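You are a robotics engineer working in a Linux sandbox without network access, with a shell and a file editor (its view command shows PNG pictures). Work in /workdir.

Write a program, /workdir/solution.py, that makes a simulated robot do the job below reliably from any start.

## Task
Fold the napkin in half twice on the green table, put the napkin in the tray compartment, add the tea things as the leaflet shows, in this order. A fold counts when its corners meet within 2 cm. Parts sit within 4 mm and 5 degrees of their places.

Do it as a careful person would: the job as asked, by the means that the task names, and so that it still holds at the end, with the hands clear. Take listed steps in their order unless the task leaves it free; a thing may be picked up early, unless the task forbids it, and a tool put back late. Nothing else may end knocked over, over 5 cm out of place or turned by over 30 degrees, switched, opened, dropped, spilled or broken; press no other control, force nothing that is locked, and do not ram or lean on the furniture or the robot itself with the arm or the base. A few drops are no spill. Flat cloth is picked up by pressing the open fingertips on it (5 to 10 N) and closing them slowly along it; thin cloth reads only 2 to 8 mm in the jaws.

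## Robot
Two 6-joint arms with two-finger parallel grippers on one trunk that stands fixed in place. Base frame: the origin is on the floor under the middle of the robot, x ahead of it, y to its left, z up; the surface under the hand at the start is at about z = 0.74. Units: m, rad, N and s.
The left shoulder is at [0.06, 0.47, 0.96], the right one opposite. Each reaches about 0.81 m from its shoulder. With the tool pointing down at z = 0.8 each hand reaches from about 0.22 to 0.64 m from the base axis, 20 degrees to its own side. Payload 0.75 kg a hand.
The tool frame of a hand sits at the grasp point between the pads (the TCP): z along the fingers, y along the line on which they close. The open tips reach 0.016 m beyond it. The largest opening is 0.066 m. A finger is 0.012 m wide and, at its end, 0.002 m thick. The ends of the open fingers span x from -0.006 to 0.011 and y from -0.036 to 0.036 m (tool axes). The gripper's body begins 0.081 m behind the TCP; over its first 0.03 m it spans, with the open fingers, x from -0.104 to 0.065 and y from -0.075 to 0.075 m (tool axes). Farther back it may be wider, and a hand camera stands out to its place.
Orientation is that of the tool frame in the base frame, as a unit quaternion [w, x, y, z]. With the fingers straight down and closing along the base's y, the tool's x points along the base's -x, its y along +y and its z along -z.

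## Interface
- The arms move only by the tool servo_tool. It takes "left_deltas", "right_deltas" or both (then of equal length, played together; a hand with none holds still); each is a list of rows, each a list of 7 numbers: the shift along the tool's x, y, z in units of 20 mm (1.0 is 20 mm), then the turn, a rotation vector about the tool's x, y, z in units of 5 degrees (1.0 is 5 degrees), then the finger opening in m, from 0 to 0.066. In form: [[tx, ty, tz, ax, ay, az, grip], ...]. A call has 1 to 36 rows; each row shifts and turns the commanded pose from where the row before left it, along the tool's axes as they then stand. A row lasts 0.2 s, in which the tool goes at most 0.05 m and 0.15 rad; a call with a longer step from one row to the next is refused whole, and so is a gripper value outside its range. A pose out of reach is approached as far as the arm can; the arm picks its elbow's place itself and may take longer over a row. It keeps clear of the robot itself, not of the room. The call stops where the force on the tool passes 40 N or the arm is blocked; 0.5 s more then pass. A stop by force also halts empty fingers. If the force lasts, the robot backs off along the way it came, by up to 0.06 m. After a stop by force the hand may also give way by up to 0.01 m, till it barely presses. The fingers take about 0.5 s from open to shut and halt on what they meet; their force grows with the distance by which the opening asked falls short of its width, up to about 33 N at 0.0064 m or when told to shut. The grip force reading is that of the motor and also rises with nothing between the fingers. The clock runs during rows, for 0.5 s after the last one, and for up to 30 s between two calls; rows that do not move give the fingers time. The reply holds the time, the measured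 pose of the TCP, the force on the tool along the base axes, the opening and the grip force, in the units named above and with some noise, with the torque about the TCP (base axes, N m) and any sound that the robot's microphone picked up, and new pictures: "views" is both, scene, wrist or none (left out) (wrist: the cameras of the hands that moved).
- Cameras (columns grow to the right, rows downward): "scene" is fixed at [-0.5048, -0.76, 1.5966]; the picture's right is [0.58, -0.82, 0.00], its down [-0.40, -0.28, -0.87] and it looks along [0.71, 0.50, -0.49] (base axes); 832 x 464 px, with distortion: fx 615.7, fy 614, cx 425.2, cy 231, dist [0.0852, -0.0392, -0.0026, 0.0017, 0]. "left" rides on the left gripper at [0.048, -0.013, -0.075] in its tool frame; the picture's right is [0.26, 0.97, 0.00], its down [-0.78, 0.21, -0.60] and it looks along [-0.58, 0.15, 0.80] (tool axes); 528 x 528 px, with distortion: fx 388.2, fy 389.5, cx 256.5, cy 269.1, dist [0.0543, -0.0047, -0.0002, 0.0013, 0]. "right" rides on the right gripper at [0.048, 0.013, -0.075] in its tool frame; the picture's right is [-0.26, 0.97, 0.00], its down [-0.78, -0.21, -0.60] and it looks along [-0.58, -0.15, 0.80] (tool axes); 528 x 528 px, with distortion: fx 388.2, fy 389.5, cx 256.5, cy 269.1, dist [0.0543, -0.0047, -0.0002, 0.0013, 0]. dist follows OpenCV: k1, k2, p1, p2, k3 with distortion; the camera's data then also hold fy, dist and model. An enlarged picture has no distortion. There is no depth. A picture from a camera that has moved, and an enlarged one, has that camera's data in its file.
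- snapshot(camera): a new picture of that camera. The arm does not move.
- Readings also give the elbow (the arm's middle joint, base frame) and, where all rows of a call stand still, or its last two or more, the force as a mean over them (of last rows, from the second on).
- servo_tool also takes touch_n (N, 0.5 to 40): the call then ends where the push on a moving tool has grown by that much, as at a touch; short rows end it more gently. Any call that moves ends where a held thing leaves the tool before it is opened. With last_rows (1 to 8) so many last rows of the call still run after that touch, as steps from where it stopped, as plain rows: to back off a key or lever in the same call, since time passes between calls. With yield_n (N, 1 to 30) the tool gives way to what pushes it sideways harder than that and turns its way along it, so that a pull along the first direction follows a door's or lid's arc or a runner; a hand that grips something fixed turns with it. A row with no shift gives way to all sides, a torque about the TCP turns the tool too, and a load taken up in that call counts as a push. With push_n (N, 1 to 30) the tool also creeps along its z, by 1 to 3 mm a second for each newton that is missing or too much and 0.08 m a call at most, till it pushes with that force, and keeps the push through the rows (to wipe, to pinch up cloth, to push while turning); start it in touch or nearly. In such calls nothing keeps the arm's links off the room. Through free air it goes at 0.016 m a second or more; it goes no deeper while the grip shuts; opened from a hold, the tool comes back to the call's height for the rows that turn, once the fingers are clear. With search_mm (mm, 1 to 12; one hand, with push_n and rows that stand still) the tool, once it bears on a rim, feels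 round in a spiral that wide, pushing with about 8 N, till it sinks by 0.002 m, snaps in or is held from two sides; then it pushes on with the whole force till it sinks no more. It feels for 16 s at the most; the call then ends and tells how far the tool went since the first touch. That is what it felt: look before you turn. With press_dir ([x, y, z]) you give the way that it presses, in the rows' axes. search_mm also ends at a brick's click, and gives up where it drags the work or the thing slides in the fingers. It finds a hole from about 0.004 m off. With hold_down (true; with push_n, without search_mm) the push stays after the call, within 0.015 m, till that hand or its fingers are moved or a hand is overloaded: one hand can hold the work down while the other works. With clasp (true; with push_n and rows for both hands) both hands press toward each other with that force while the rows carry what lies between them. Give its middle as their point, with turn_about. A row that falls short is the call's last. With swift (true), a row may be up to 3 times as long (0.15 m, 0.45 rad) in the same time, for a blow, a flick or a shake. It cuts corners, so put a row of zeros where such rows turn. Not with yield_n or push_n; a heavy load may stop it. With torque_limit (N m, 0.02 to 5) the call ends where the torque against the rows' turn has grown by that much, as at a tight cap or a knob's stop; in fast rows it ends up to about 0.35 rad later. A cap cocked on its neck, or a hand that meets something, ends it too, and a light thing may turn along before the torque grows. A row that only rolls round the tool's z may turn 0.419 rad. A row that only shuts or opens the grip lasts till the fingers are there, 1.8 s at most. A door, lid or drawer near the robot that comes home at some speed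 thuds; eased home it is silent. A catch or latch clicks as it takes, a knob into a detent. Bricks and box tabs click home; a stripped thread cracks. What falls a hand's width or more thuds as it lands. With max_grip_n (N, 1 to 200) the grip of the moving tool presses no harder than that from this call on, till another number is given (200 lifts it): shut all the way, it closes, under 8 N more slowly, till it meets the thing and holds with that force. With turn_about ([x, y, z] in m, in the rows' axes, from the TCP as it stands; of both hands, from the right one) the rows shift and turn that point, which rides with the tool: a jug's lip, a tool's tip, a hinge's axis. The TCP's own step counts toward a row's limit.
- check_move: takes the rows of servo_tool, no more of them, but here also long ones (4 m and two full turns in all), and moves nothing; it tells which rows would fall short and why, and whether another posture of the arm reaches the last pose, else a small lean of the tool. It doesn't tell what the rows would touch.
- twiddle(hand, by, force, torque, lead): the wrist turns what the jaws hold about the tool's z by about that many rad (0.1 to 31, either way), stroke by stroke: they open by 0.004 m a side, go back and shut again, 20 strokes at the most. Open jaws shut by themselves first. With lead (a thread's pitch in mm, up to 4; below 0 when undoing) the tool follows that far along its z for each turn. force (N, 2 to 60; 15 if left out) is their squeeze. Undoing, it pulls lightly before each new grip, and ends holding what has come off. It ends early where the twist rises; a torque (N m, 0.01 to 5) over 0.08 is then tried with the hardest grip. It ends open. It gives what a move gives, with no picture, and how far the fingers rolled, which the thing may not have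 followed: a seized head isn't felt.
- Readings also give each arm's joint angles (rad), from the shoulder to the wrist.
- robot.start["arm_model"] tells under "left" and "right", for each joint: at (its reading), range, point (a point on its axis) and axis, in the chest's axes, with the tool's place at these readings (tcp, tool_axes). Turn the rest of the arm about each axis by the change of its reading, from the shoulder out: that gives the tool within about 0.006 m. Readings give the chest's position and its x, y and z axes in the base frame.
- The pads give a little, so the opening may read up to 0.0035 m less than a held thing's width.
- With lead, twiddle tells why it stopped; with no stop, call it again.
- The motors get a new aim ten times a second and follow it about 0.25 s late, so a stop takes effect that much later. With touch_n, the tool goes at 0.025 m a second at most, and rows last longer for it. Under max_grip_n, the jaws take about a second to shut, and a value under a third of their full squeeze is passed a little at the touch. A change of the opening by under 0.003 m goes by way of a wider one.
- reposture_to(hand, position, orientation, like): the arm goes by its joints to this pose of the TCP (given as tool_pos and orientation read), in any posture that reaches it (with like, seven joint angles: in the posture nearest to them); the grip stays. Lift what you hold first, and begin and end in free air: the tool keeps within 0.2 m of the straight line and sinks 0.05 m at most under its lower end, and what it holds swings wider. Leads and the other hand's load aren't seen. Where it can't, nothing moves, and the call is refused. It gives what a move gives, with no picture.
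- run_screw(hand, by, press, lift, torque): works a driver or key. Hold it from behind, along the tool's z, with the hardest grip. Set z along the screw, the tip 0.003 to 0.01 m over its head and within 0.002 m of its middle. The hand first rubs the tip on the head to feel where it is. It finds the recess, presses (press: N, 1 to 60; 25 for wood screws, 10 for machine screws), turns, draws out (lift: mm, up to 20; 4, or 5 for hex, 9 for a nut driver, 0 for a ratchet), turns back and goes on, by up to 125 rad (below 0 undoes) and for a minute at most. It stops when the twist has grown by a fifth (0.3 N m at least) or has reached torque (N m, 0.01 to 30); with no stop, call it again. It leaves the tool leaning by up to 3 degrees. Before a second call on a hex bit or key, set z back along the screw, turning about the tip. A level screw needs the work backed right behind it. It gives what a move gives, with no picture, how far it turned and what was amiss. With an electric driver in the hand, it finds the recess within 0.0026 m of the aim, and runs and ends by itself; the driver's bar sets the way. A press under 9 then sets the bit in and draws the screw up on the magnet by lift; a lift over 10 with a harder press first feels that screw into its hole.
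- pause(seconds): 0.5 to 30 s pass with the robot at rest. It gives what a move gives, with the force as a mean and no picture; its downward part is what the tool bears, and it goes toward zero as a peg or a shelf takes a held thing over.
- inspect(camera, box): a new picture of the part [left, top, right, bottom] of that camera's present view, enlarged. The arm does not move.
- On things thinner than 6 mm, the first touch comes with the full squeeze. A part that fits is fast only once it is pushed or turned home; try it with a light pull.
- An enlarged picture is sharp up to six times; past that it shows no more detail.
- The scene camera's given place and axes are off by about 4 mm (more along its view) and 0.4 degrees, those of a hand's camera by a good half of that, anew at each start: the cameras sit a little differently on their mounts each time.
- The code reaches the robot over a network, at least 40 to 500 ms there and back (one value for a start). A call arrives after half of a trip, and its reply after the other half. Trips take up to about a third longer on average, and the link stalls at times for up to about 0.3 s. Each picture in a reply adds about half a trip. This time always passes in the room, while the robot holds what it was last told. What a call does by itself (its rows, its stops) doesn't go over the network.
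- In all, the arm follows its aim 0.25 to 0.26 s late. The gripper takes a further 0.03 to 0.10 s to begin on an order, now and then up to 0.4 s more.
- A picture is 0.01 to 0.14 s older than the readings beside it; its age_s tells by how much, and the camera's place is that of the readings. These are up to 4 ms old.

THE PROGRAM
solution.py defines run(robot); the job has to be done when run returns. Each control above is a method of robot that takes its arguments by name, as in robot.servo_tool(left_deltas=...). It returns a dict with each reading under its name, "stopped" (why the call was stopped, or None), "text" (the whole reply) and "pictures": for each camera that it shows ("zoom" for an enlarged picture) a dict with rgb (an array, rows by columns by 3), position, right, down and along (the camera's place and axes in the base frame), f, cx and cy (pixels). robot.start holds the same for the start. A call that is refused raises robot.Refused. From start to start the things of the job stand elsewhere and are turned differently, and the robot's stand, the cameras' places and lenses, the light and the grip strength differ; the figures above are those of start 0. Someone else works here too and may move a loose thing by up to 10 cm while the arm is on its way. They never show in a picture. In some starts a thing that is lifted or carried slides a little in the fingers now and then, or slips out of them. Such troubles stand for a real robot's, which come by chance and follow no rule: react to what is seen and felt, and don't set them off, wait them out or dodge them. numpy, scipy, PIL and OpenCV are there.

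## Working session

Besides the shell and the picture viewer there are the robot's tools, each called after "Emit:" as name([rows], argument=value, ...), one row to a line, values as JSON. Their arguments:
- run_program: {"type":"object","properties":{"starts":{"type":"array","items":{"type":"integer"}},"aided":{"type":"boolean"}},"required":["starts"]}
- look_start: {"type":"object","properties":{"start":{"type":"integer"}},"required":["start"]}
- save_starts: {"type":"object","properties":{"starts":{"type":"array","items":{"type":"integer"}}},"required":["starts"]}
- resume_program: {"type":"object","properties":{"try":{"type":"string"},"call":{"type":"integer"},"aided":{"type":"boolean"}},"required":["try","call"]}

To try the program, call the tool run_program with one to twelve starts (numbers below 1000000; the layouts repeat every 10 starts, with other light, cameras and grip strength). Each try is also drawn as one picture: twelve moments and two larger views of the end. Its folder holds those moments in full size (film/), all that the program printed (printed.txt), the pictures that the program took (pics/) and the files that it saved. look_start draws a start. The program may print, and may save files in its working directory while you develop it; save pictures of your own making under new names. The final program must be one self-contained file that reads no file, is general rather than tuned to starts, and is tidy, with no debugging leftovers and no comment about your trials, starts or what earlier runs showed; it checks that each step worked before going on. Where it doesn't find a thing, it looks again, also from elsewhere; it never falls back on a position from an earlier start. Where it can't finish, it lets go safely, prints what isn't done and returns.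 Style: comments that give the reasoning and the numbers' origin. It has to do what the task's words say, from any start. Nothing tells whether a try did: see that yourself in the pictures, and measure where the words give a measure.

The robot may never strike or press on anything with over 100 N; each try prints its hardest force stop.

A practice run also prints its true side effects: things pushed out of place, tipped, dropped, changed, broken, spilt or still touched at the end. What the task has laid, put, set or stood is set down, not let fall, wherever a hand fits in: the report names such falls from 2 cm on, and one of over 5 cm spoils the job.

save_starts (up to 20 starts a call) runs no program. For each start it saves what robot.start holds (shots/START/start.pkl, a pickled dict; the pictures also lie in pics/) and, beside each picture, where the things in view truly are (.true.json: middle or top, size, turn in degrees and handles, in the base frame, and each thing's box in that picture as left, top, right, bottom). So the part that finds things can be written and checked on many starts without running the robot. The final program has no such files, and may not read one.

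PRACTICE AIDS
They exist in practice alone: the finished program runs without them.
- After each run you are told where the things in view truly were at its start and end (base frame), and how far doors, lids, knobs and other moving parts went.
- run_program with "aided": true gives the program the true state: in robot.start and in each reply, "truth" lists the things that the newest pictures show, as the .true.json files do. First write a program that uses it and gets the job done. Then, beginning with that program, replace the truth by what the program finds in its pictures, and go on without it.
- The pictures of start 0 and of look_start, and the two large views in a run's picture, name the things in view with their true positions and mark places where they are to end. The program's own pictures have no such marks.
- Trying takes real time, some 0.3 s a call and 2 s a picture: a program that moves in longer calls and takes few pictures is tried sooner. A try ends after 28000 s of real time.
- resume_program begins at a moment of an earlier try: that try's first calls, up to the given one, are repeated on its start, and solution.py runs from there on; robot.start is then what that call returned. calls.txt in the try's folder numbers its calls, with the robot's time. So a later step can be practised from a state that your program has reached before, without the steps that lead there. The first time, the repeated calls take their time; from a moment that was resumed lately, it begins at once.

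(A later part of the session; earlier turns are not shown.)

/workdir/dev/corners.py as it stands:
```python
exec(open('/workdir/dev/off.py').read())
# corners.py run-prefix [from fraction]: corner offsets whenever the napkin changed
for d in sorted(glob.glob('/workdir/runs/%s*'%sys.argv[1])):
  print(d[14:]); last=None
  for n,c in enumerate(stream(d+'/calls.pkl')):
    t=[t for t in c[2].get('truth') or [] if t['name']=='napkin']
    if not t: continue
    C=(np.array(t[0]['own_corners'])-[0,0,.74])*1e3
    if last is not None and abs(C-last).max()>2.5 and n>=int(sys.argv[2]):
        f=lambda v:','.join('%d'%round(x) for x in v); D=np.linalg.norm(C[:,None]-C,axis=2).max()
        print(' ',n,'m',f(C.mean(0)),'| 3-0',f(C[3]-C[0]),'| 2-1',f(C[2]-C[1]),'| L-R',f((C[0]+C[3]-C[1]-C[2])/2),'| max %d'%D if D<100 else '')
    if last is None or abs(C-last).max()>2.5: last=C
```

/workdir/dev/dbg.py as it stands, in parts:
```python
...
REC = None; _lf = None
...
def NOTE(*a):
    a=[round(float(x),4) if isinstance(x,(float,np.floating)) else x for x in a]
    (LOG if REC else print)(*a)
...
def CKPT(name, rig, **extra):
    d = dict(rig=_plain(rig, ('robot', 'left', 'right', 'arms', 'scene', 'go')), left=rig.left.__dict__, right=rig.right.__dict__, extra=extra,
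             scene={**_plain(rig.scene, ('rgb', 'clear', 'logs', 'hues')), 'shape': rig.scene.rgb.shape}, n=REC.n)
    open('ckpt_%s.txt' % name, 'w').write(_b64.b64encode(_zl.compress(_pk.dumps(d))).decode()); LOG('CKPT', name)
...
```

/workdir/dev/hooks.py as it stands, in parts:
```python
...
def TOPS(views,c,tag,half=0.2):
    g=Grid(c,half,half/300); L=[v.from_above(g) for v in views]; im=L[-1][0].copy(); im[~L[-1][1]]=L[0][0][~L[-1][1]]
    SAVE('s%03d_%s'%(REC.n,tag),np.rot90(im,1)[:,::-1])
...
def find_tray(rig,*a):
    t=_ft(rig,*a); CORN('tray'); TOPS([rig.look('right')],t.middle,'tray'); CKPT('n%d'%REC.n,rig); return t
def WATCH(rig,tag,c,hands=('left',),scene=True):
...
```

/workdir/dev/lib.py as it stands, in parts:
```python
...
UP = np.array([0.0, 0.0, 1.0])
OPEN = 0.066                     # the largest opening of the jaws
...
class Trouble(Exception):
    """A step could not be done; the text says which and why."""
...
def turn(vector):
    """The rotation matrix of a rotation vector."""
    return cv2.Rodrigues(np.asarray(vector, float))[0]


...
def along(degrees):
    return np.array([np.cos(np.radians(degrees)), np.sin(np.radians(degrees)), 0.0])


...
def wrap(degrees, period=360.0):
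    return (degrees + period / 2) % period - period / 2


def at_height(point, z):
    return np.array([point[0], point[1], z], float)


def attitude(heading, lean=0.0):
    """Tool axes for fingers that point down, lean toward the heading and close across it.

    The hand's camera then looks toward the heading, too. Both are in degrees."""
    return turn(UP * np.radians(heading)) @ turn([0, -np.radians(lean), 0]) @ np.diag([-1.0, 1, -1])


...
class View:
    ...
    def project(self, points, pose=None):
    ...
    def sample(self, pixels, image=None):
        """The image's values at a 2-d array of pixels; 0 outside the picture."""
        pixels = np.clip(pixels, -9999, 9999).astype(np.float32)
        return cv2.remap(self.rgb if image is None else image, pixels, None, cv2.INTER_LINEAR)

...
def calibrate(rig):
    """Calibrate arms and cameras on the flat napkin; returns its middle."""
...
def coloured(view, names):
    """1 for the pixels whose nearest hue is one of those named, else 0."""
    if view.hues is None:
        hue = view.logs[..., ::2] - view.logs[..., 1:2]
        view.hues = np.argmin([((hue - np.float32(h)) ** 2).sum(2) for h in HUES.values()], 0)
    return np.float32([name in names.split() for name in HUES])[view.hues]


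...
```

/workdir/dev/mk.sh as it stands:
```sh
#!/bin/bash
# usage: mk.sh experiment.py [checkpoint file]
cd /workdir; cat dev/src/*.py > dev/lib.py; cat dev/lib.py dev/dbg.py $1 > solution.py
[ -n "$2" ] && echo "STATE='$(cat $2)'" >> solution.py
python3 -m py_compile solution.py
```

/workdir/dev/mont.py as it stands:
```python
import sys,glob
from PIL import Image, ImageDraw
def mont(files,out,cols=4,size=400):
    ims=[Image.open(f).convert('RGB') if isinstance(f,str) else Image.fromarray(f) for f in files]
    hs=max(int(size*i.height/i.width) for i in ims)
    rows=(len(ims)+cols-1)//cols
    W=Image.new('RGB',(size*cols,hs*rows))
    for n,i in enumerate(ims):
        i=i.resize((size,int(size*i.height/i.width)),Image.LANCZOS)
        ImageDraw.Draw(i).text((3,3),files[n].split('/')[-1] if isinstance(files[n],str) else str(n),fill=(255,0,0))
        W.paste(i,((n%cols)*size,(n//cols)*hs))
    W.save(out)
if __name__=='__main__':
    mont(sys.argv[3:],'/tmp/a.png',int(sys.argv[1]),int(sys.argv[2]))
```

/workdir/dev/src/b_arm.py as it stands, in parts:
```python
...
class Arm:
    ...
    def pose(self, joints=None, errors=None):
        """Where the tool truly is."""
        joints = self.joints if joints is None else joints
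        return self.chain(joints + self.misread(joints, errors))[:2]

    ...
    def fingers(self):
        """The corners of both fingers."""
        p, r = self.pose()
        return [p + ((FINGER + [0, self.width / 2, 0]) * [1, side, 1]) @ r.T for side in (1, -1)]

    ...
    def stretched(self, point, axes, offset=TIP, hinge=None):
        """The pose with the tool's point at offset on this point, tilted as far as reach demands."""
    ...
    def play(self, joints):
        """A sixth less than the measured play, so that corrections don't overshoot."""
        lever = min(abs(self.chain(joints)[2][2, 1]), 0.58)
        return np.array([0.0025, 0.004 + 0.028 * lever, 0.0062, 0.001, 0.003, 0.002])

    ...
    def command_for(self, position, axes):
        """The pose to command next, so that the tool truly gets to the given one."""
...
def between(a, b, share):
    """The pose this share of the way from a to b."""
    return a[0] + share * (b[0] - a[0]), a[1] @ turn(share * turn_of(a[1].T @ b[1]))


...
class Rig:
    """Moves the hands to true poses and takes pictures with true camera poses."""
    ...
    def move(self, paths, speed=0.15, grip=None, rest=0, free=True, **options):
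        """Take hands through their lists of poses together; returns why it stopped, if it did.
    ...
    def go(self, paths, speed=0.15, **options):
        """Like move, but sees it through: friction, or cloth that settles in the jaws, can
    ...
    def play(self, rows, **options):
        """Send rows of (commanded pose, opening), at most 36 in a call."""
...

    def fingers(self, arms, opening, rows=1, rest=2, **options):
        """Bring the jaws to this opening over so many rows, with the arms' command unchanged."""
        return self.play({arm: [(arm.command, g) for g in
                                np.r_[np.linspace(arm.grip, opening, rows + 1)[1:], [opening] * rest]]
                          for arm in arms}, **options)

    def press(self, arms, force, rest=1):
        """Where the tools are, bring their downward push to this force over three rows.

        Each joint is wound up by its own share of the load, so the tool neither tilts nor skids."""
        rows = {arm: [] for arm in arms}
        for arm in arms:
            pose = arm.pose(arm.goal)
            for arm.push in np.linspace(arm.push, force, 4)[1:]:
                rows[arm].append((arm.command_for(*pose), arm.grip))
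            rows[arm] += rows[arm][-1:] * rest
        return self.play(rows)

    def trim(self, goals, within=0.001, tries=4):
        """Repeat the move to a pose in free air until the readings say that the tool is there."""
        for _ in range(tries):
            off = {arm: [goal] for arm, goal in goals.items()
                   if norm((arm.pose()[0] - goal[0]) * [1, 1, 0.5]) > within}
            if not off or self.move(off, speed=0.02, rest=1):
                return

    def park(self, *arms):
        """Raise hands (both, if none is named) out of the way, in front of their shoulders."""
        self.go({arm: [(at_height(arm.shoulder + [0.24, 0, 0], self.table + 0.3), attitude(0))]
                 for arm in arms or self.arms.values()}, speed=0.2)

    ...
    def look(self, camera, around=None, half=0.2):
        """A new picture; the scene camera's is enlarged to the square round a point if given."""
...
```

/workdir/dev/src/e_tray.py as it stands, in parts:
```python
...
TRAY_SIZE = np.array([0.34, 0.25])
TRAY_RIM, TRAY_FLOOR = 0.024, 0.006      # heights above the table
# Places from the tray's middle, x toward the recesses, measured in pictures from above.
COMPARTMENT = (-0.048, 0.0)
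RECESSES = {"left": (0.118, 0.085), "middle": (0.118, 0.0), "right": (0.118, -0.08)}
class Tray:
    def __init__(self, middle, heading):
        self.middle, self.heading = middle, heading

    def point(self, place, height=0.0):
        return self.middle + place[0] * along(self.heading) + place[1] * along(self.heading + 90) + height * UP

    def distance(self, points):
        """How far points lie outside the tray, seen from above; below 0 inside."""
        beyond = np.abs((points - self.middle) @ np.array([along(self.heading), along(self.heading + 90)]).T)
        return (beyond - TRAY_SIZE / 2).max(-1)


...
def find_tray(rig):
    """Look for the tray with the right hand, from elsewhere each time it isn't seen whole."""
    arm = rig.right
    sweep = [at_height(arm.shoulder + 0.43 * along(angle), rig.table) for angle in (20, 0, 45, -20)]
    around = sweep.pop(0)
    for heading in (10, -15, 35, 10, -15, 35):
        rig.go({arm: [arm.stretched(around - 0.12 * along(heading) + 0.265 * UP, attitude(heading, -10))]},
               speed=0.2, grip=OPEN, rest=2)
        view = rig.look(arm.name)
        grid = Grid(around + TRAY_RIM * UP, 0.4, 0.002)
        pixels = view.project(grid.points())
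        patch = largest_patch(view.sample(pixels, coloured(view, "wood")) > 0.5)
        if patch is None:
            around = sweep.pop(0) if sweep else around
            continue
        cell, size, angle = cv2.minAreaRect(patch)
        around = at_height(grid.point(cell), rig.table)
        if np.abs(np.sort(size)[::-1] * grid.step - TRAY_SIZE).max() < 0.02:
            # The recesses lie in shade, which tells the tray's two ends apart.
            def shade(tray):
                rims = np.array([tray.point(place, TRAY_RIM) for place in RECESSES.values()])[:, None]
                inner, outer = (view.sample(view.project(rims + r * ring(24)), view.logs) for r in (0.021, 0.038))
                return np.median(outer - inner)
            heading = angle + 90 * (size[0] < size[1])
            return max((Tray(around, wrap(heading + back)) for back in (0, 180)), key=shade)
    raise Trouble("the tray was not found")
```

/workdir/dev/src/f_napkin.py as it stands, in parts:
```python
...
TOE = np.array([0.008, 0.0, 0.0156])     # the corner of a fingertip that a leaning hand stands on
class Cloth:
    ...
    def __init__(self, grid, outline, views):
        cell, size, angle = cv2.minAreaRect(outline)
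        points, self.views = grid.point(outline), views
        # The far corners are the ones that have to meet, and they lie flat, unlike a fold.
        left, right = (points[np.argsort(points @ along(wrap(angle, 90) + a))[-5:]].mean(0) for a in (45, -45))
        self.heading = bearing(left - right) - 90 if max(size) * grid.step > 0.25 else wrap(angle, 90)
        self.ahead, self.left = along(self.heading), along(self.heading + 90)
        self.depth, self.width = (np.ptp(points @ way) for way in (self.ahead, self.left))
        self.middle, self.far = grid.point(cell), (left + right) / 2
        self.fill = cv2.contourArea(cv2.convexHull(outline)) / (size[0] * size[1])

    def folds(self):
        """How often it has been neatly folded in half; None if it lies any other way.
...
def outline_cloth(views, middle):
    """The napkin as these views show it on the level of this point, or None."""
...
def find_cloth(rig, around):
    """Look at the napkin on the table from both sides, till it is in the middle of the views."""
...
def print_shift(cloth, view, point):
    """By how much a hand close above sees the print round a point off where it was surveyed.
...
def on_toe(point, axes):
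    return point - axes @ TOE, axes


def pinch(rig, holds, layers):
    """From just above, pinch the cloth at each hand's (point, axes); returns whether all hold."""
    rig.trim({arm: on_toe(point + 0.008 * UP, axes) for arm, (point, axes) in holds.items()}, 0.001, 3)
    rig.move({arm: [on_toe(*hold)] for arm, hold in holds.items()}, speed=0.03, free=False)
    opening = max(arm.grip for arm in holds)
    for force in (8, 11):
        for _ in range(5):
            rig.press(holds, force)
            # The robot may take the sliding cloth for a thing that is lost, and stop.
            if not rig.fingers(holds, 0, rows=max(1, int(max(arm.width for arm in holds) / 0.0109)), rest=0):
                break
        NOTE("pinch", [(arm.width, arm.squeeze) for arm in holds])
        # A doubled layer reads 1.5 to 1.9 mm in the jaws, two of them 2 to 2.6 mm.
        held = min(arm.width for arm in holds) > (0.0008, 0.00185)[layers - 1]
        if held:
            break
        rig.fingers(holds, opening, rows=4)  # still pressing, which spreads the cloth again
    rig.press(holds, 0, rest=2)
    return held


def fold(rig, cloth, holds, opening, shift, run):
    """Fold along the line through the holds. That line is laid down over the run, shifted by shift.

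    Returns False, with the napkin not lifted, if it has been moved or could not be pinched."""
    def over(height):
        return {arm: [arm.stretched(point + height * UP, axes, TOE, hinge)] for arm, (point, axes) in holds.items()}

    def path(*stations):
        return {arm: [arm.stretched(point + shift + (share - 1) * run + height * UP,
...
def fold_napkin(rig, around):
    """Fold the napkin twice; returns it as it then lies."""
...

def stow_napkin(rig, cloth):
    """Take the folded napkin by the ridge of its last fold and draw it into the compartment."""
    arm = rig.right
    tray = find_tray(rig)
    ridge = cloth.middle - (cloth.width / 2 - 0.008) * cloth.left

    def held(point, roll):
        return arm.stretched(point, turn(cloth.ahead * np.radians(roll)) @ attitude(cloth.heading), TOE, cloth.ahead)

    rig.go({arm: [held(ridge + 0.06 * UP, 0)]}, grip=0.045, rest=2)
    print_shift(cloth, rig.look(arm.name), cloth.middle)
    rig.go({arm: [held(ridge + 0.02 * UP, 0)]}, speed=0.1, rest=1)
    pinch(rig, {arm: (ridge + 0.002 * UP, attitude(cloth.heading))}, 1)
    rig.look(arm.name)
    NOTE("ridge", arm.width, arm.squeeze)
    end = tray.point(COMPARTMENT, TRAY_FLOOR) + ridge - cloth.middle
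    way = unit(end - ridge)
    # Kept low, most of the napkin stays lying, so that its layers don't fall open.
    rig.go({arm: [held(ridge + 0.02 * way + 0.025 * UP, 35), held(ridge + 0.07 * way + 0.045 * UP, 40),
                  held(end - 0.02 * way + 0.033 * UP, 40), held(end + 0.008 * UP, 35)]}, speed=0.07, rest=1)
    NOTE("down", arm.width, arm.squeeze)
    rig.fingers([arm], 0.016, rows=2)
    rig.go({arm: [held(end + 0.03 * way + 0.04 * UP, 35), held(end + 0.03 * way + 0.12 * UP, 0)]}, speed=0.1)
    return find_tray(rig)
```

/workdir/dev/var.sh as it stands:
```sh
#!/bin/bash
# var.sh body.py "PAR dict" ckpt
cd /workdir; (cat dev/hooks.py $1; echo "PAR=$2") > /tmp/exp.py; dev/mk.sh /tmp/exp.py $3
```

View /tmp/a.png

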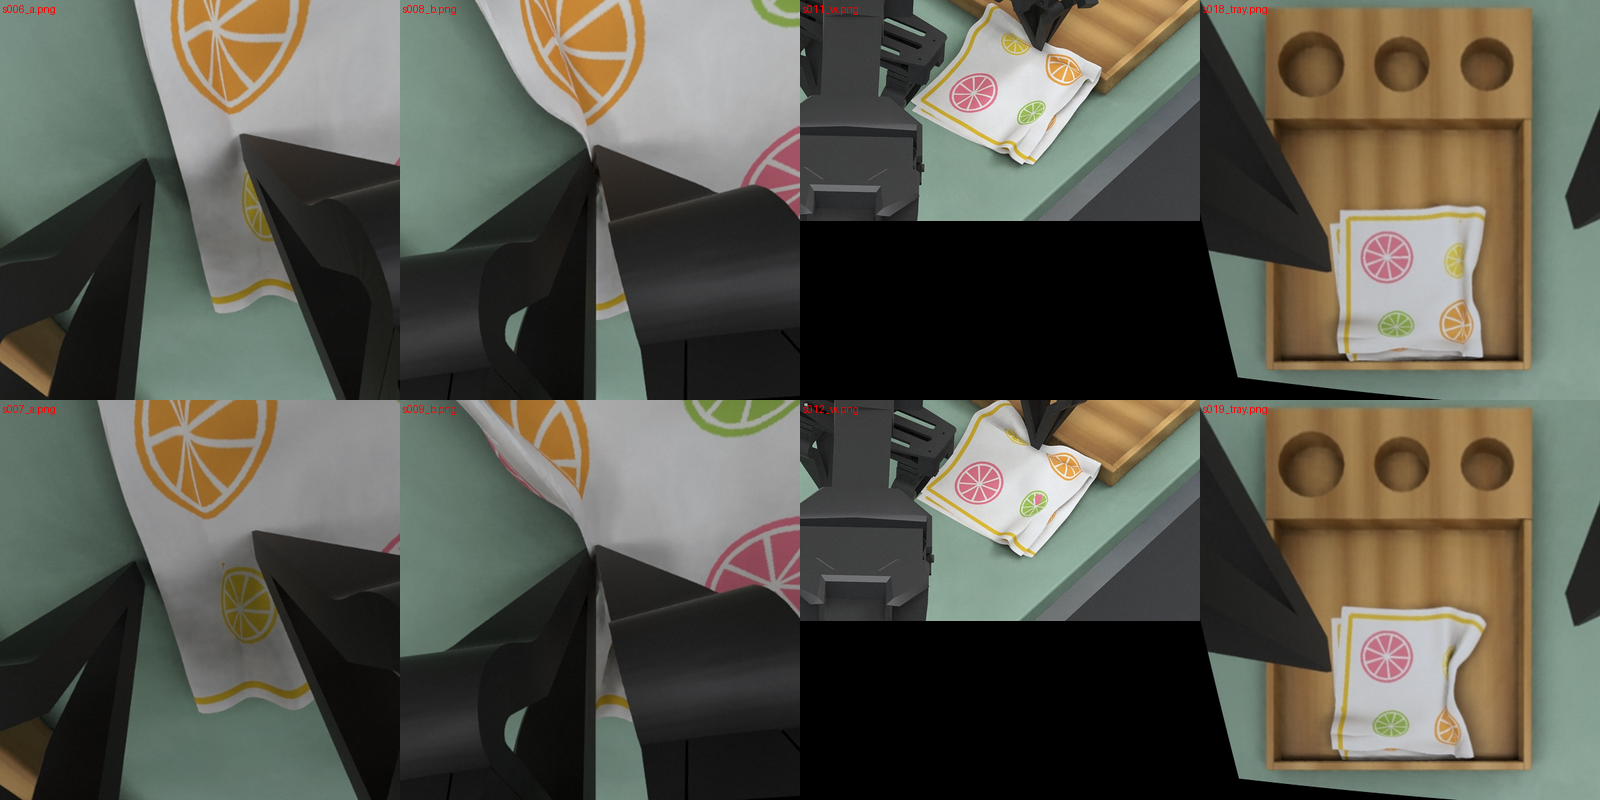

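```bash
cd /workdir; dev/var.sh dev/e21b.py "dict(full=1,roll=30,r0=6,dx=-.02,a=.027,k=1.1)" runs/028_start11/ckpt_n65.txt
```

```text
(no output)
```

Emit:
resume_program(try="028_start11", call=65, aided=true)

```text
start 11: the program ran to its end; ended at 158 s after 19 calls; force stops 0; side effects: none; picture: runs/033_start11/film.png
truly, at the start (base frame, m): napkin middle [0.474, 0.04, 0.74], its own corners [[0.306, 0.191, 0.74], [0.323, -0.128, 0.74], [0.642, -0.112, 0.74], [0.625, 0.208, 0.74]], 100% lying open; green table top [0.614, 0.0, 0.74], turned -90.0 degrees; tray compartment top [0.418, -0.315, 0.746], turned -90.0 degrees; pink tea beaker middle [0.69, 0.318, 0.785], turned -56.0 degrees; steel tea strainer middle [0.537, 0.449, 0.773], turned -92.0 degrees; panda lid middle [0.315, 0.407, 0.759], turned -72.0 degrees; green tea caddy middle [0.692, 0.175, 0.771], turned -94.0 degrees; yellow sugar pot middle [0.556, 0.322, 0.766], turned -77.0 degrees; yellow sugar lid middle [0.475, 0.317, 0.755], turned -106.0 degrees; pink sticker tin middle [0.384, 1.035, 0.748], turned -6.0 degrees; bamboo tea tray middle [0.466, -0.315, 0.752], turned -90.0 degrees; yellow crayon pack middle [0.524, 1.03, 0.748], turned 5.0 degrees
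truly, at the end (base frame, m): napkin middle [0.373, -0.324, 0.749], its own corners [[0.444, -0.247, 0.748], [0.442, -0.251, 0.747], [0.442, -0.246, 0.746], [0.449, -0.251, 0.748]], 21% lying open; green table top [0.614, 0.0, 0.74], turned -90.0 degrees; tray compartment top [0.418, -0.315, 0.746], turned -90.0 degrees; pink tea beaker middle [0.69, 0.318, 0.785], turned -56.0 degrees; steel tea strainer middle [0.537, 0.449, 0.773], turned -92.0 degrees; panda lid middle [0.315, 0.407, 0.759], turned -72.0 degrees; green tea caddy middle [0.692, 0.175, 0.771], turned -94.0 degrees; yellow sugar pot middle [0.556, 0.322, 0.766], turned -77.0 degrees; yellow sugar lid middle [0.475, 0.317, 0.755], turned -106.0 degrees; bamboo tea tray middle [0.466, -0.315, 0.752], turned -90.0 degrees
```

```bash
cd /workdir; dev/var.sh dev/e21b.py "dict(full=1,roll=30,r0=0,dx=-.02,a=.016,b=.008,k=1.1)" runs/028_start11/ckpt_n65.txt
```

```text
(no output)
```

Emit:
resume_program(try="028_start11", call=65, aided=true)

```text
start 11: the program ran to its end; ended at 158 s after 18 calls; force stops 0; side effects: none; picture: runs/034_start11/film.png
truly, at the start (base frame, m): napkin middle [0.474, 0.04, 0.74], its own corners [[0.306, 0.191, 0.74], [0.323, -0.128, 0.74], [0.642, -0.112, 0.74], [0.625, 0.208, 0.74]], 100% lying open; green table top [0.614, 0.0, 0.74], turned -90.0 degrees; tray compartment top [0.418, -0.315, 0.746], turned -90.0 degrees; pink tea beaker middle [0.69, 0.318, 0.785], turned -56.0 degrees; steel tea strainer middle [0.537, 0.449, 0.773], turned -92.0 degrees; panda lid middle [0.315, 0.407, 0.759], turned -72.0 degrees; green tea caddy middle [0.692, 0.175, 0.771], turned -94.0 degrees; yellow sugar pot middle [0.556, 0.322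, 0.766], turned -77.0 degrees; yellow sugar lid middle [0.475, 0.317, 0.755], turned -106.0 degrees; pink sticker tin middle [0.384, 1.035, 0.748], turned -6.0 degrees; bamboo tea tray middle [0.466, -0.315, 0.752], turned -90.0 degrees; yellow crayon pack middle [0.524, 1.03, 0.748], turned 5.0 degrees
truly, at the end (base frame, m): napkin middle [0.376, -0.327, 0.75], its own corners [[0.451, -0.253, 0.748], [0.449, -0.256, 0.747], [0.449, -0.255, 0.746], [0.455, -0.261, 0.748]], 21% lying open; green table top [0.614, 0.0, 0.74], turned -90.0 degrees; tray compartment top [0.418, -0.315, 0.746], turned -90.0 degrees; pink tea beaker middle [0.69, 0.318, 0.785], turned -56.0 degrees; steel tea strainer middle [0.537, 0.449, 0.773], turned -92.0 degrees; panda lid middle [0.315, 0.407, 0.759], turned -72.0 degrees; green tea caddy middle [0.692, 0.175, 0.771], turned -94.0 degrees; yellow sugar pot middle [0.556, 0.322, 0.766], turned -77.0 degrees; yellow sugar lid middle [0.475, 0.317, 0.755], turned -106.0 degrees; bamboo tea tray middle [0.466, -0.315, 0.752], turned -90.0 degrees
```

```bash
cd /workdir; grep -h -E "moved| w " runs/03[34]*/log.txt; python3 dev/corners.py 033 0;python3 dev/corners.py 034 0; python3 dev/mont.py 4 400 runs/03[34]*/s0*.png
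```

```text
[9 143s] moved [ 0.0004  0.0152 -0.0007] 0.0021
[13 147s] w 0.0021
[8 142s] moved [0.0004 0.0069 0.0002] 0.0018
[12 146s] w 0.0018
033_start11
  9 m 435,49,1 | 3-0 3,-2,0 | 2-1 0,3,-1 | L-R 4,0,2 | max 6
  11 m 435,51,1 | 3-0 2,-2,0 | 2-1 1,3,-1 | L-R 4,2,2 | max 6
  12 m 437,-44,1 | 3-0 2,-3,1 | 2-1 1,5,-1 | L-R 4,-1,1 | max 7
  14 m 444,-249,7 | 3-0 4,-5,0 | 2-1 1,5,-1 | L-R 4,-1,2 | max 8
034_start11
  8 m 438,37,1 | 3-0 2,-1,0 | 2-1 0,3,-1 | L-R 5,1,2 | max 6
  11 m 447,-57,1 | 3-0 2,-6,1 | 2-1 1,3,-1 | L-R 4,-2,1 | max 8
  13 m 449,-256,7 | 3-0 5,-8,1 | 2-1 0,2,-1 | L-R 4,-2,1 | max 10
```

View /tmp/a.png

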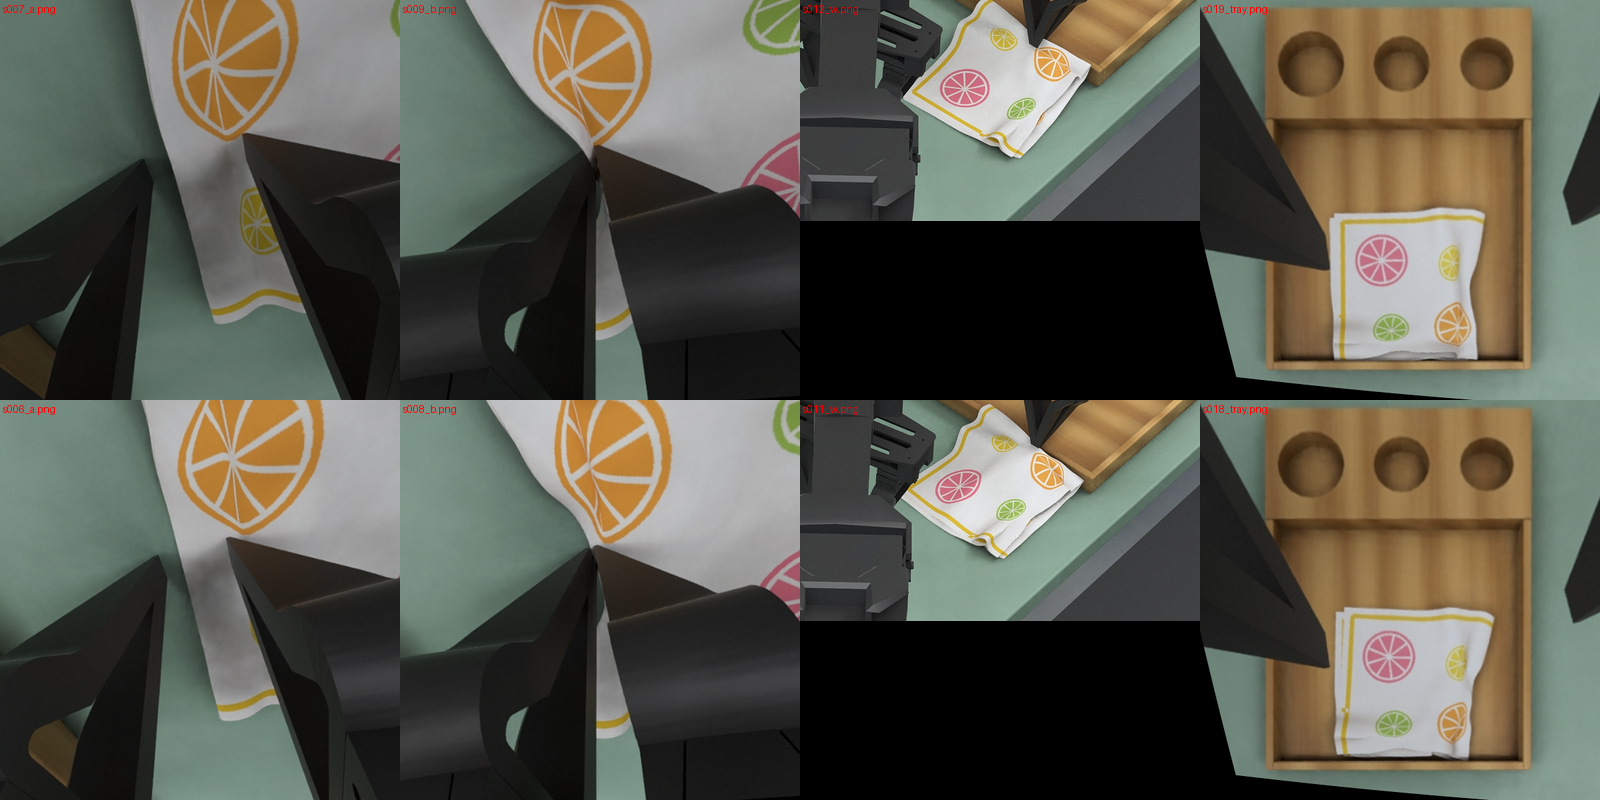

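```bash
cd /workdir; grep -h match runs/028*/log.txt | awk '{print $4,$5}' | tr '\n' ';'; python3 - <<'EOF'
import re
p='/workdir/dev/src/f_napkin.py'; s=open(p).read()
a=s.index('def pinch('); b=s.index('def fold(rig')
s=s[:a]+'''def pinch(rig, holds, layers, sweep=np.zeros(3)):
    """From just above, pinch the cloth at each hand's (point, axes); returns whether all hold.

    The hands shift by sweep while their jaws close."""
    def shifted(shift):
        return {arm: on_toe(point + shift, axes) for arm, (point, axes) in holds.items()}

    rig.trim(shifted(0.008 * UP), 0.001, 3)
    rig.move({arm: [pose] for arm, pose in shifted(0).items()}, speed=0.03, free=False)
    opening = max(arm.grip for arm in holds)
    for force in (8, 11):
        for _ in range(5):
            rig.press(holds, force)
            rows = max(1, int(max(arm.width for arm in holds) / (0.0075 if sweep.any() else 0.0109)))
            # The robot may take the sliding cloth for a thing that is lost, and stop.
            if not rig.fingers(holds, 0, rows, int(sweep.any()), shifted(sweep) if sweep.any() else None):
                break
        NOTE("pinch", [(arm.width, arm.squeeze) for arm in holds])
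        # A doubled layer reads 1.5 to 1.9 mm in the jaws, two of them 2 to 2.6 mm.
        held = min(arm.width for arm in holds) > (0.0008, 0.00185)[layers - 1]
        if held or sweep.any():
            break
        rig.fingers(holds, opening, rows=4)  # still pressing, which spreads the cloth again
    rig.press(holds, 0, rest=2)
    return held


'''+s[b:]
a=s.index('def stow_napkin(')
s=s[:a]+'''def draw_napkin(rig, cloth, tray):
    """Take the folded napkin by the edge of its last fold and draw it into the compartment."""
    arm = rig.right

    def held(point, roll):
        return arm.stretched(point, turn(cloth.ahead * np.radians(roll)) @ attitude(cloth.heading), TOE, cloth.ahead)

    # Held 2 cm toward the first fold, which joins the layers, the napkin trails without fanning out.
    edge = cloth.middle - cloth.width / 2 * cloth.left - 0.02 * cloth.ahead
    edge[2] = rig.table + 0.002 + TRAY_FLOOR * (tray.distance(edge) < 0)
    rig.go({arm: [held(edge + 0.01 * cloth.left + 0.06 * UP, 6)]}, grip=OPEN, rest=2)
    view = rig.look(arm.name)
    insets = np.arange(-0.02, 0.025, 0.001)
    across = edge + insets[:, None, None] * cloth.left + np.linspace(-0.008, 0.008, 9)[:, None] * cloth.ahead
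    bare = view.sample(view.project(across), coloured(view, "table wood")).mean(1)
    NOTE("edge", insets[0] + 0.001 * bare.sum())
    if not 5 < bare.sum() < 40 or print_shift(cloth, view, cloth.middle + 0.003 * UP) is None:
        return
    # One finger pins all four layers 27 mm from the edge and stays there, so they don't shear.
    # The other, rolled down onto the table, sweeps the fold up against it.
    grip, sweep = edge + (insets[0] + 0.001 * bare.sum() + 0.0085) * cloth.left, 0.0175 * cloth.left
    rig.go({arm: [held(grip + 0.014 * UP, 6)]}, speed=0.1, grip=0.035, rest=1)
    if pinch(rig, {arm: (grip, held(grip, 6)[1])}, 1, sweep):
        grip = grip + sweep
        end = tray.point(COMPARTMENT, TRAY_FLOOR) + at_height(grip - cloth.middle, 0) - 0.008 * cloth.ahead
        way = end - grip
        # Kept low, most of the napkin stays lying, so that its layers don't fall open.
        rig.go({arm: [held(grip + share * way + height * UP, 30)
                      for share, height in ((0.07, 0.023), (0.3, 0.038), (0.93, 0.033), (1, 0.008))]},
               speed=0.07, rest=1)
        NOTE("down", arm.width, arm.squeeze)
        rig.fingers([arm], 0.016, rows=2)
        rig.go({arm: [held(end - 0.03 * cloth.left + height * UP, roll) for height, roll in ((0.04, 30), (0.12, 0))]},
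               speed=0.1)
    else:
        rig.fingers([arm], 0.016, rows=2)
        rig.go({arm: [held(grip + 0.1 * UP, 0)]}, speed=0.1)


def stow_napkin(rig, cloth):
    """Put the folded napkin in the compartment; returns the tray."""
    rig.park(rig.left)
    tray = find_tray(rig)
    for _ in range(4):
        draw_napkin(rig, cloth, tray)
        tray = find_tray(rig)
        floor = tray.point(COMPARTMENT, TRAY_FLOOR)
        seen = outline_cloth([tray.view], floor)
        if seen and tray.distance(seen.middle) < 0:
            cloth = seen
            NOTE("stowed", cloth.middle - floor, cloth.heading, cloth.depth, cloth.width, cloth.fill, cloth.folds())
            if cloth.folds() != 2:
                raise Trouble("the napkin came undone on its way into the tray")
            if np.abs(tray.place(cloth.outline) - COMPARTMENT).max() < COMPARTMENT_SIDE / 2 + 0.004:
                return tray
        else:
            cloth = find_cloth(rig, at_height(cloth.middle, rig.table))
            rig.park(rig.left)
    raise Trouble("the napkin could not be put in the compartment")
'''
s=s.replace("points, self.views = grid.point(outline), views","self.outline = points = grid.point(outline)\n        self.views = views")
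open(p,'w').write(s)
p='/workdir/dev/src/b_arm.py'; s=open(p).read()
a=s.index('    def fingers(self, arms'); b=s.index('    def press(')
s=s[:a]+'''    def fingers(self, arms, opening, rows=1, rest=2, poses=None, **options):
        """Bring the jaws to this opening over so many rows; the hands stay, or go to the poses."""
        plan = {arm: [] for arm in arms}
        for arm in arms:
            start = arm.pose(arm.goal)
            for row, grip in enumerate(np.linspace(arm.grip, opening, rows + 1)[1:]):
                share = min(1.0, (row + 2) / rows)  # the soft arm needs a row's lead over the jaws
                plan[arm].append((arm.command_for(*between(start, poses[arm], share)) if poses else arm.command, grip))
            plan[arm] += plan[arm][-1:] * rest
        return self.play(plan, **options)

'''+s[b:]
open(p,'w').write(s)
p='/workdir/dev/src/e_tray.py'; s=open(p).read()
s=s.replace("COMPARTMENT = (-0.048, 0.0)","COMPARTMENT, COMPARTMENT_SIDE = (-0.048, 0.0), 0.23")
s=s.replace('''    def __init__(self, middle, heading):
        self.middle, self.heading = middle, heading
''','''    """The tray's middle on the table, its heading, and the view that showed it there."""

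    def __init__(self, middle, heading, view):
        self.middle, self.heading, self.view = middle, heading, view
''')
s=s.replace('''    def distance(self, points):
        """How far points lie outside the tray, seen from above; below 0 inside."""
        beyond = np.abs((points - self.middle) @ np.array([along(self.heading), along(self.heading + 90)]).T)
        return (beyond - TRAY_SIZE / 2).max(-1)
''','''    def place(self, points):
        return (points - self.middle) @ np.array([along(self.heading), along(self.heading + 90)]).T

    def distance(self, points):
        """How far points lie outside the tray, seen from above; below 0 inside."""
        return (np.abs(self.place(points)) - TRAY_SIZE / 2).max(-1)
''').replace("Tray(around, wrap(heading + back))","Tray(around, wrap(heading + back), view)")
open(p,'w').write(s)
p='/workdir/dev/hooks.py'; s=open(p).read()
s=s.replace("TOPS([rig.look('right')],t.middle,'tray'); CKPT('n%d'%REC.n,rig)","TOPS([t.view],t.middle,'tray'); CKPT('n%d'%REC.n,rig,tray=(t.middle,t.heading))")
open(p,'w').write(s)
EOF
cat > dev/e18b.py <<'EOF'
def main(robot):
    rig=Rig(robot); m=calibrate(rig)
    c=fold_napkin(rig,m); stow_napkin(rig,c)
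EOF
dev/var.sh dev/e18b.py "dict()"
```

```text
left 0.9895;right 0.9917;right 0.9853;left 0.9903;right 0.9075;left 0.9879;right 0.986;right 0.9769;left 0.9454;right 0.9359;left 0.9896;right 0.9867;right 0.9833;left 0.9635;right 0.9423;left 0.9922;right 0.9907;right 0.9747;left 0.9722;right 0.9563;left 0.9928;right 0.9881;right 0.9735;left 0.9798;right 0.9299;left 0.9884;right 0.9903;right 0.9779;left 0.9811;
```

Emit:
run_program(starts=[20,24,25,27,28,29], aided=true)

```text
start 20: the program ran to its end; ended at 168 s after 83 calls; force stops 0; side effects: none; picture: runs/035_start20/film.png
truly, at the start (base frame, m): napkin middle [0.474, 0.04, 0.74], its own corners [[0.306, 0.191, 0.74], [0.323, -0.128, 0.74], [0.642, -0.112, 0.74], [0.625, 0.208, 0.74]], 100% lying open; green table top [0.614, 0.0, 0.74], turned -90.0 degrees; tray compartment top [0.418, -0.315, 0.746], turned -90.0 degrees; pink tea beaker middle [0.648, 0.395, 0.785], turned -105.0 degrees; steel tea strainer middle [0.472, 0.388, 0.773], turned -102.0 degrees; panda lid middle [0.336, 0.433, 0.759], turned -76.0 degrees; green tea caddy middle [0.578, 0.281, 0.771], turned -62.0 degrees; yellow sugar pot middle [0.427, 0.282, 0.766], turned -114.0 degrees; yellow sugar lid middle [0.343, 0.269, 0.755], turned -60.0 degrees; bamboo tea tray middle [0.466, -0.315, 0.752], turned -90.0 degrees; pink sticker tin middle [0.384, 1.035, 0.748], turned -6.0 degrees
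truly, at the end (base frame, m): napkin middle [0.4, -0.309, 0.749], its own corners [[0.456, -0.223, 0.748], [0.47, -0.232, 0.747], [0.462, -0.226, 0.746], [0.459, -0.229, 0.748]], 20% lying open; green table top [0.614, 0.0, 0.74], turned -90.0 degrees; tray compartment top [0.418, -0.315, 0.746], turned -90.0 degrees; pink tea beaker middle [0.648, 0.395, 0.785], turned -105.0 degrees; steel tea strainer middle [0.472, 0.388, 0.773], turned -102.0 degrees; panda lid middle [0.336, 0.433, 0.759], turned -76.0 degrees; green tea caddy middle [0.578, 0.281, 0.771], turned -62.0 degrees; yellow sugar pot middle [0.427, 0.282, 0.766], turned -114.0 degrees; yellow sugar lid middle [0.343, 0.269, 0.755], turned -60.0 degrees; bamboo tea tray middle [0.466, -0.315, 0.752], turned -90.0 degrees

start 24: the program ran to its end; ended at 164 s after 83 calls; force stops 0; side effects: none; picture: runs/035_start24/film.png
truly, at the start (base frame, m): napkin middle [0.474, 0.04, 0.74], its own corners [[0.306, 0.191, 0.74], [0.323, -0.128, 0.74], [0.642, -0.112, 0.74], [0.625, 0.208, 0.74]], 100% lying open; green table top [0.614, 0.0, 0.74], turned -90.0 degrees; tray compartment top [0.418, -0.315, 0.746], turned -90.0 degrees; pink tea beaker middle [0.71, 0.292, 0.785], turned -128.0 degrees; steel tea strainer middle [0.466, 0.376, 0.773], turned -95.0 degrees; panda lid middle [0.334, 0.383, 0.759], turned -76.0 degrees; green tea caddy middle [0.618, 0.296, 0.771], turned -114.0 degrees; yellow sugar pot middle [0.498, 0.294, 0.766], turned -117.0 degrees; yellow sugar lid middle [0.408, 0.267, 0.755], turned -85.0 degrees; bamboo tea tray middle [0.466, -0.315, 0.752], turned -90.0 degrees
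truly, at the end (base frame, m): napkin middle [0.399, -0.307, 0.749], its own corners [[0.46, -0.222, 0.749], [0.461, -0.223, 0.747], [0.461, -0.224, 0.746], [0.463, -0.228, 0.751]], 20% lying open; green table top [0.614, 0.0, 0.74], turned -90.0 degrees; tray compartment top [0.418, -0.315, 0.746], turned -90.0 degrees; pink tea beaker middle [0.71, 0.292, 0.785], turned -128.0 degrees; steel tea strainer middle [0.466, 0.376, 0.773], turned -95.0 degrees; panda lid middle [0.334, 0.383, 0.759], turned -76.0 degrees; green tea caddy middle [0.618, 0.296, 0.771], turned -114.0 degrees; yellow sugar pot middle [0.498, 0.294, 0.766], turned -117.0 degrees; yellow sugar lid middle [0.408, 0.267, 0.755], turned -85.0 degrees; bamboo tea tray middle [0.466, -0.315, 0.752], turned -90.0 degrees

start 25: the program ran to its end; ended at 166 s after 83 calls; force stops 0; side effects: none; picture: runs/035_start25/film.png
truly, at the start (base frame, m): napkin middle [0.474, 0.04, 0.74], its own corners [[0.306, 0.191, 0.74], [0.323, -0.128, 0.74], [0.642, -0.112, 0.74], [0.625, 0.208, 0.74]], 100% lying open; green table top [0.614, 0.0, 0.74], turned -90.0 degrees; tray compartment top [0.418, -0.315, 0.746], turned -90.0 degrees; pink tea beaker middle [0.688, 0.423, 0.785], turned -65.0 degrees; steel tea strainer middle [0.447, 0.383, 0.773], turned -95.0 degrees; panda lid middle [0.341, 0.452, 0.759], turned -100.0 degrees; green tea caddy middle [0.634, 0.325, 0.771], turned -69.0 degrees; yellow sugar pot middle [0.551, 0.292, 0.766], turned -107.0 degrees; yellow sugar lid middle [0.313, 0.313, 0.755], turned -55.0 degrees; bamboo tea tray middle [0.466, -0.315, 0.752], turned -90.0 degrees
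truly, at the end (base frame, m): napkin middle [0.403, -0.314, 0.75], its own corners [[0.461, -0.227, 0.747], [0.465, -0.232, 0.747], [0.468, -0.23, 0.746], [0.467, -0.24, 0.749]], 20% lying open; green table top [0.614, 0.0, 0.74], turned -90.0 degrees; tray compartment top [0.418, -0.315, 0.746], turned -90.0 degrees; pink tea beaker middle [0.688, 0.423, 0.785], turned -65.0 degrees; steel tea strainer middle [0.447, 0.383, 0.773], turned -95.0 degrees; panda lid middle [0.341, 0.452, 0.759], turned -100.0 degrees; green tea caddy middle [0.634, 0.325, 0.771], turned -69.0 degrees; yellow sugar pot middle [0.551, 0.292, 0.766], turned -107.0 degrees; yellow sugar lid middle [0.313, 0.313, 0.755], turned -55.0 degrees; bamboo tea tray middle [0.466, -0.315, 0.752], turned -90.0 degrees

start 27: the program ran to its end; ended at 195 s after 82 calls; force stops 0; side effects: none; picture: runs/035_start27/film.png
truly, at the start (base frame, m): napkin middle [0.474, 0.04, 0.74], its own corners [[0.306, 0.191, 0.74], [0.323, -0.128, 0.74], [0.642, -0.112, 0.74], [0.625, 0.208, 0.74]], 100% lying open; green table top [0.614, 0.0, 0.74], turned -90.0 degrees; tray compartment top [0.418, -0.315, 0.746], turned -90.0 degrees; pink tea beaker middle [0.653, 0.32, 0.785], turned -66.0 degrees; steel tea strainer middle [0.476, 0.462, 0.773], turned -65.0 degrees; panda lid middle [0.352, 0.458, 0.759], turned -77.0 degrees; green tea caddy middle [0.695, 0.218, 0.771], turned -115.0 degrees; yellow sugar pot middle [0.521, 0.311, 0.766], turned -124.0 degrees; yellow sugar lid middle [0.407, 0.279, 0.755], turned -113.0 degrees; bamboo tea tray middle [0.466, -0.315, 0.752], turned -90.0 degrees
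truly, at the end (base frame, m): napkin middle [0.395, -0.309, 0.75], its own corners [[0.419, -0.202, 0.751], [0.414, -0.203, 0.746], [0.46, -0.234, 0.746], [0.459, -0.238, 0.75]], 21% lying open; green table top [0.614, 0.0, 0.74], turned -90.0 degrees; tray compartment top [0.418, -0.315, 0.746], turned -90.0 degrees; pink tea beaker middle [0.653, 0.32, 0.785], turned -66.0 degrees; steel tea strainer middle [0.476, 0.462, 0.773], turned -65.0 degrees; panda lid middle [0.352, 0.458, 0.759], turned -77.0 degrees; green tea caddy middle [0.695, 0.218, 0.771], turned -115.0 degrees; yellow sugar pot middle [0.521, 0.311, 0.766], turned -124.0 degrees; bamboo tea tray middle [0.466, -0.315, 0.752], turned -90.0 degrees

start 28: the program ran to its end; ended at 161 s after 82 calls; force stops 0; side effects: none; picture: runs/035_start28/film.png
truly, at the start (base frame, m): napkin middle [0.524, 0.04, 0.74], its own corners [[0.356, 0.191, 0.74], [0.373, -0.128, 0.74], [0.692, -0.112, 0.74], [0.675, 0.208, 0.74]], 100% lying open; green table top [0.664, 0.0, 0.74], turned -90.0 degrees; tray compartment top [0.468, -0.315, 0.746], turned -90.0 degrees; pink tea beaker middle [0.713, 0.334, 0.785], turned -111.0 degrees; steel tea strainer middle [0.618, 0.33, 0.773], turned -75.0 degrees; panda lid middle [0.391, 0.447, 0.759], turned -68.0 degrees; green tea caddy middle [0.643, 0.245, 0.771], turned -85.0 degrees; yellow sugar pot middle [0.53, 0.33, 0.766], turned -115.0 degrees; yellow sugar lid middle [0.438, 0.332, 0.755], turned -86.0 degrees; bamboo tea tray middle [0.516, -0.315, 0.752], turned -90.0 degrees; pink sticker tin middle [0.434, 1.035, 0.748], turned -6.0 degrees
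truly, at the end (base frame, m): napkin middle [0.45, -0.309, 0.749], its own corners [[0.514, -0.222, 0.752], [0.512, -0.23, 0.747], [0.51, -0.227, 0.746], [0.524, -0.235, 0.748]], 22% lying open; green table top [0.664, 0.0, 0.74], turned -90.0 degrees; tray compartment top [0.468, -0.315, 0.746], turned -90.0 degrees; pink tea beaker middle [0.713, 0.334, 0.785], turned -111.0 degrees; steel tea strainer middle [0.618, 0.33, 0.773], turned -75.0 degrees; panda lid middle [0.391, 0.447, 0.759], turned -68.0 degrees; green tea caddy middle [0.643, 0.245, 0.771], turned -85.0 degrees; yellow sugar pot middle [0.53, 0.33, 0.766], turned -115.0 degrees; yellow sugar lid middle [0.438, 0.332, 0.755], turned -86.0 degrees; bamboo tea tray middle [0.516, -0.315, 0.752], turned -90.0 degrees

start 29: the program ran to its end; ended at 157 s after 85 calls; force stops 1, the hardest at 40 N; side effects: none; picture: runs/035_start29/film.png
truly, at the start (base frame, m): napkin middle [0.474, 0.04, 0.74], its own corners [[0.306, 0.191, 0.74], [0.323, -0.128, 0.74], [0.642, -0.111, 0.74], [0.625, 0.208, 0.74]], 100% lying open; green table top [0.614, 0.0, 0.74], turned -90.0 degrees; tray compartment top [0.418, -0.315, 0.746], turned -90.0 degrees; pink tea beaker middle [0.563, 0.424, 0.785], turned -96.0 degrees; steel tea strainer middle [0.457, 0.449, 0.773], turned -102.0 degrees; panda lid middle [0.45, 0.297, 0.759], turned -70.0 degrees; green tea caddy middle [0.674, 0.174, 0.771], turned -107.0 degrees; yellow sugar pot middle [0.568, 0.339, 0.766], turned -99.0 degrees; yellow sugar lid middle [0.317, 0.316, 0.755], turned -110.0 degrees; bamboo tea tray middle [0.466, -0.315, 0.752], turned -90.0 degrees
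truly, at the end (base frame, m): napkin middle [0.402, -0.317, 0.75], its own corners [[0.461, -0.232, 0.748], [0.474, -0.247, 0.747], [0.471, -0.239, 0.746], [0.47, -0.24, 0.747]], 21% lying open; green table top [0.614, 0.0, 0.74], turned -90.0 degrees; tray compartment top [0.418, -0.315, 0.746], turned -90.0 degrees; pink tea beaker middle [0.563, 0.424, 0.785], turned -96.0 degrees; steel tea strainer middle [0.457, 0.449, 0.773], turned -102.0 degrees; panda lid middle [0.45, 0.297, 0.759], turned -70.0 degrees; green tea caddy middle [0.674, 0.174, 0.771], turned -107.0 degrees; yellow sugar pot middle [0.568, 0.339, 0.766], turned -99.0 degrees; yellow sugar lid middle [0.317, 0.316, 0.755], turned -110.0 degrees; bamboo tea tray middle [0.466, -0.315, 0.752], turned -90.0 degrees
```

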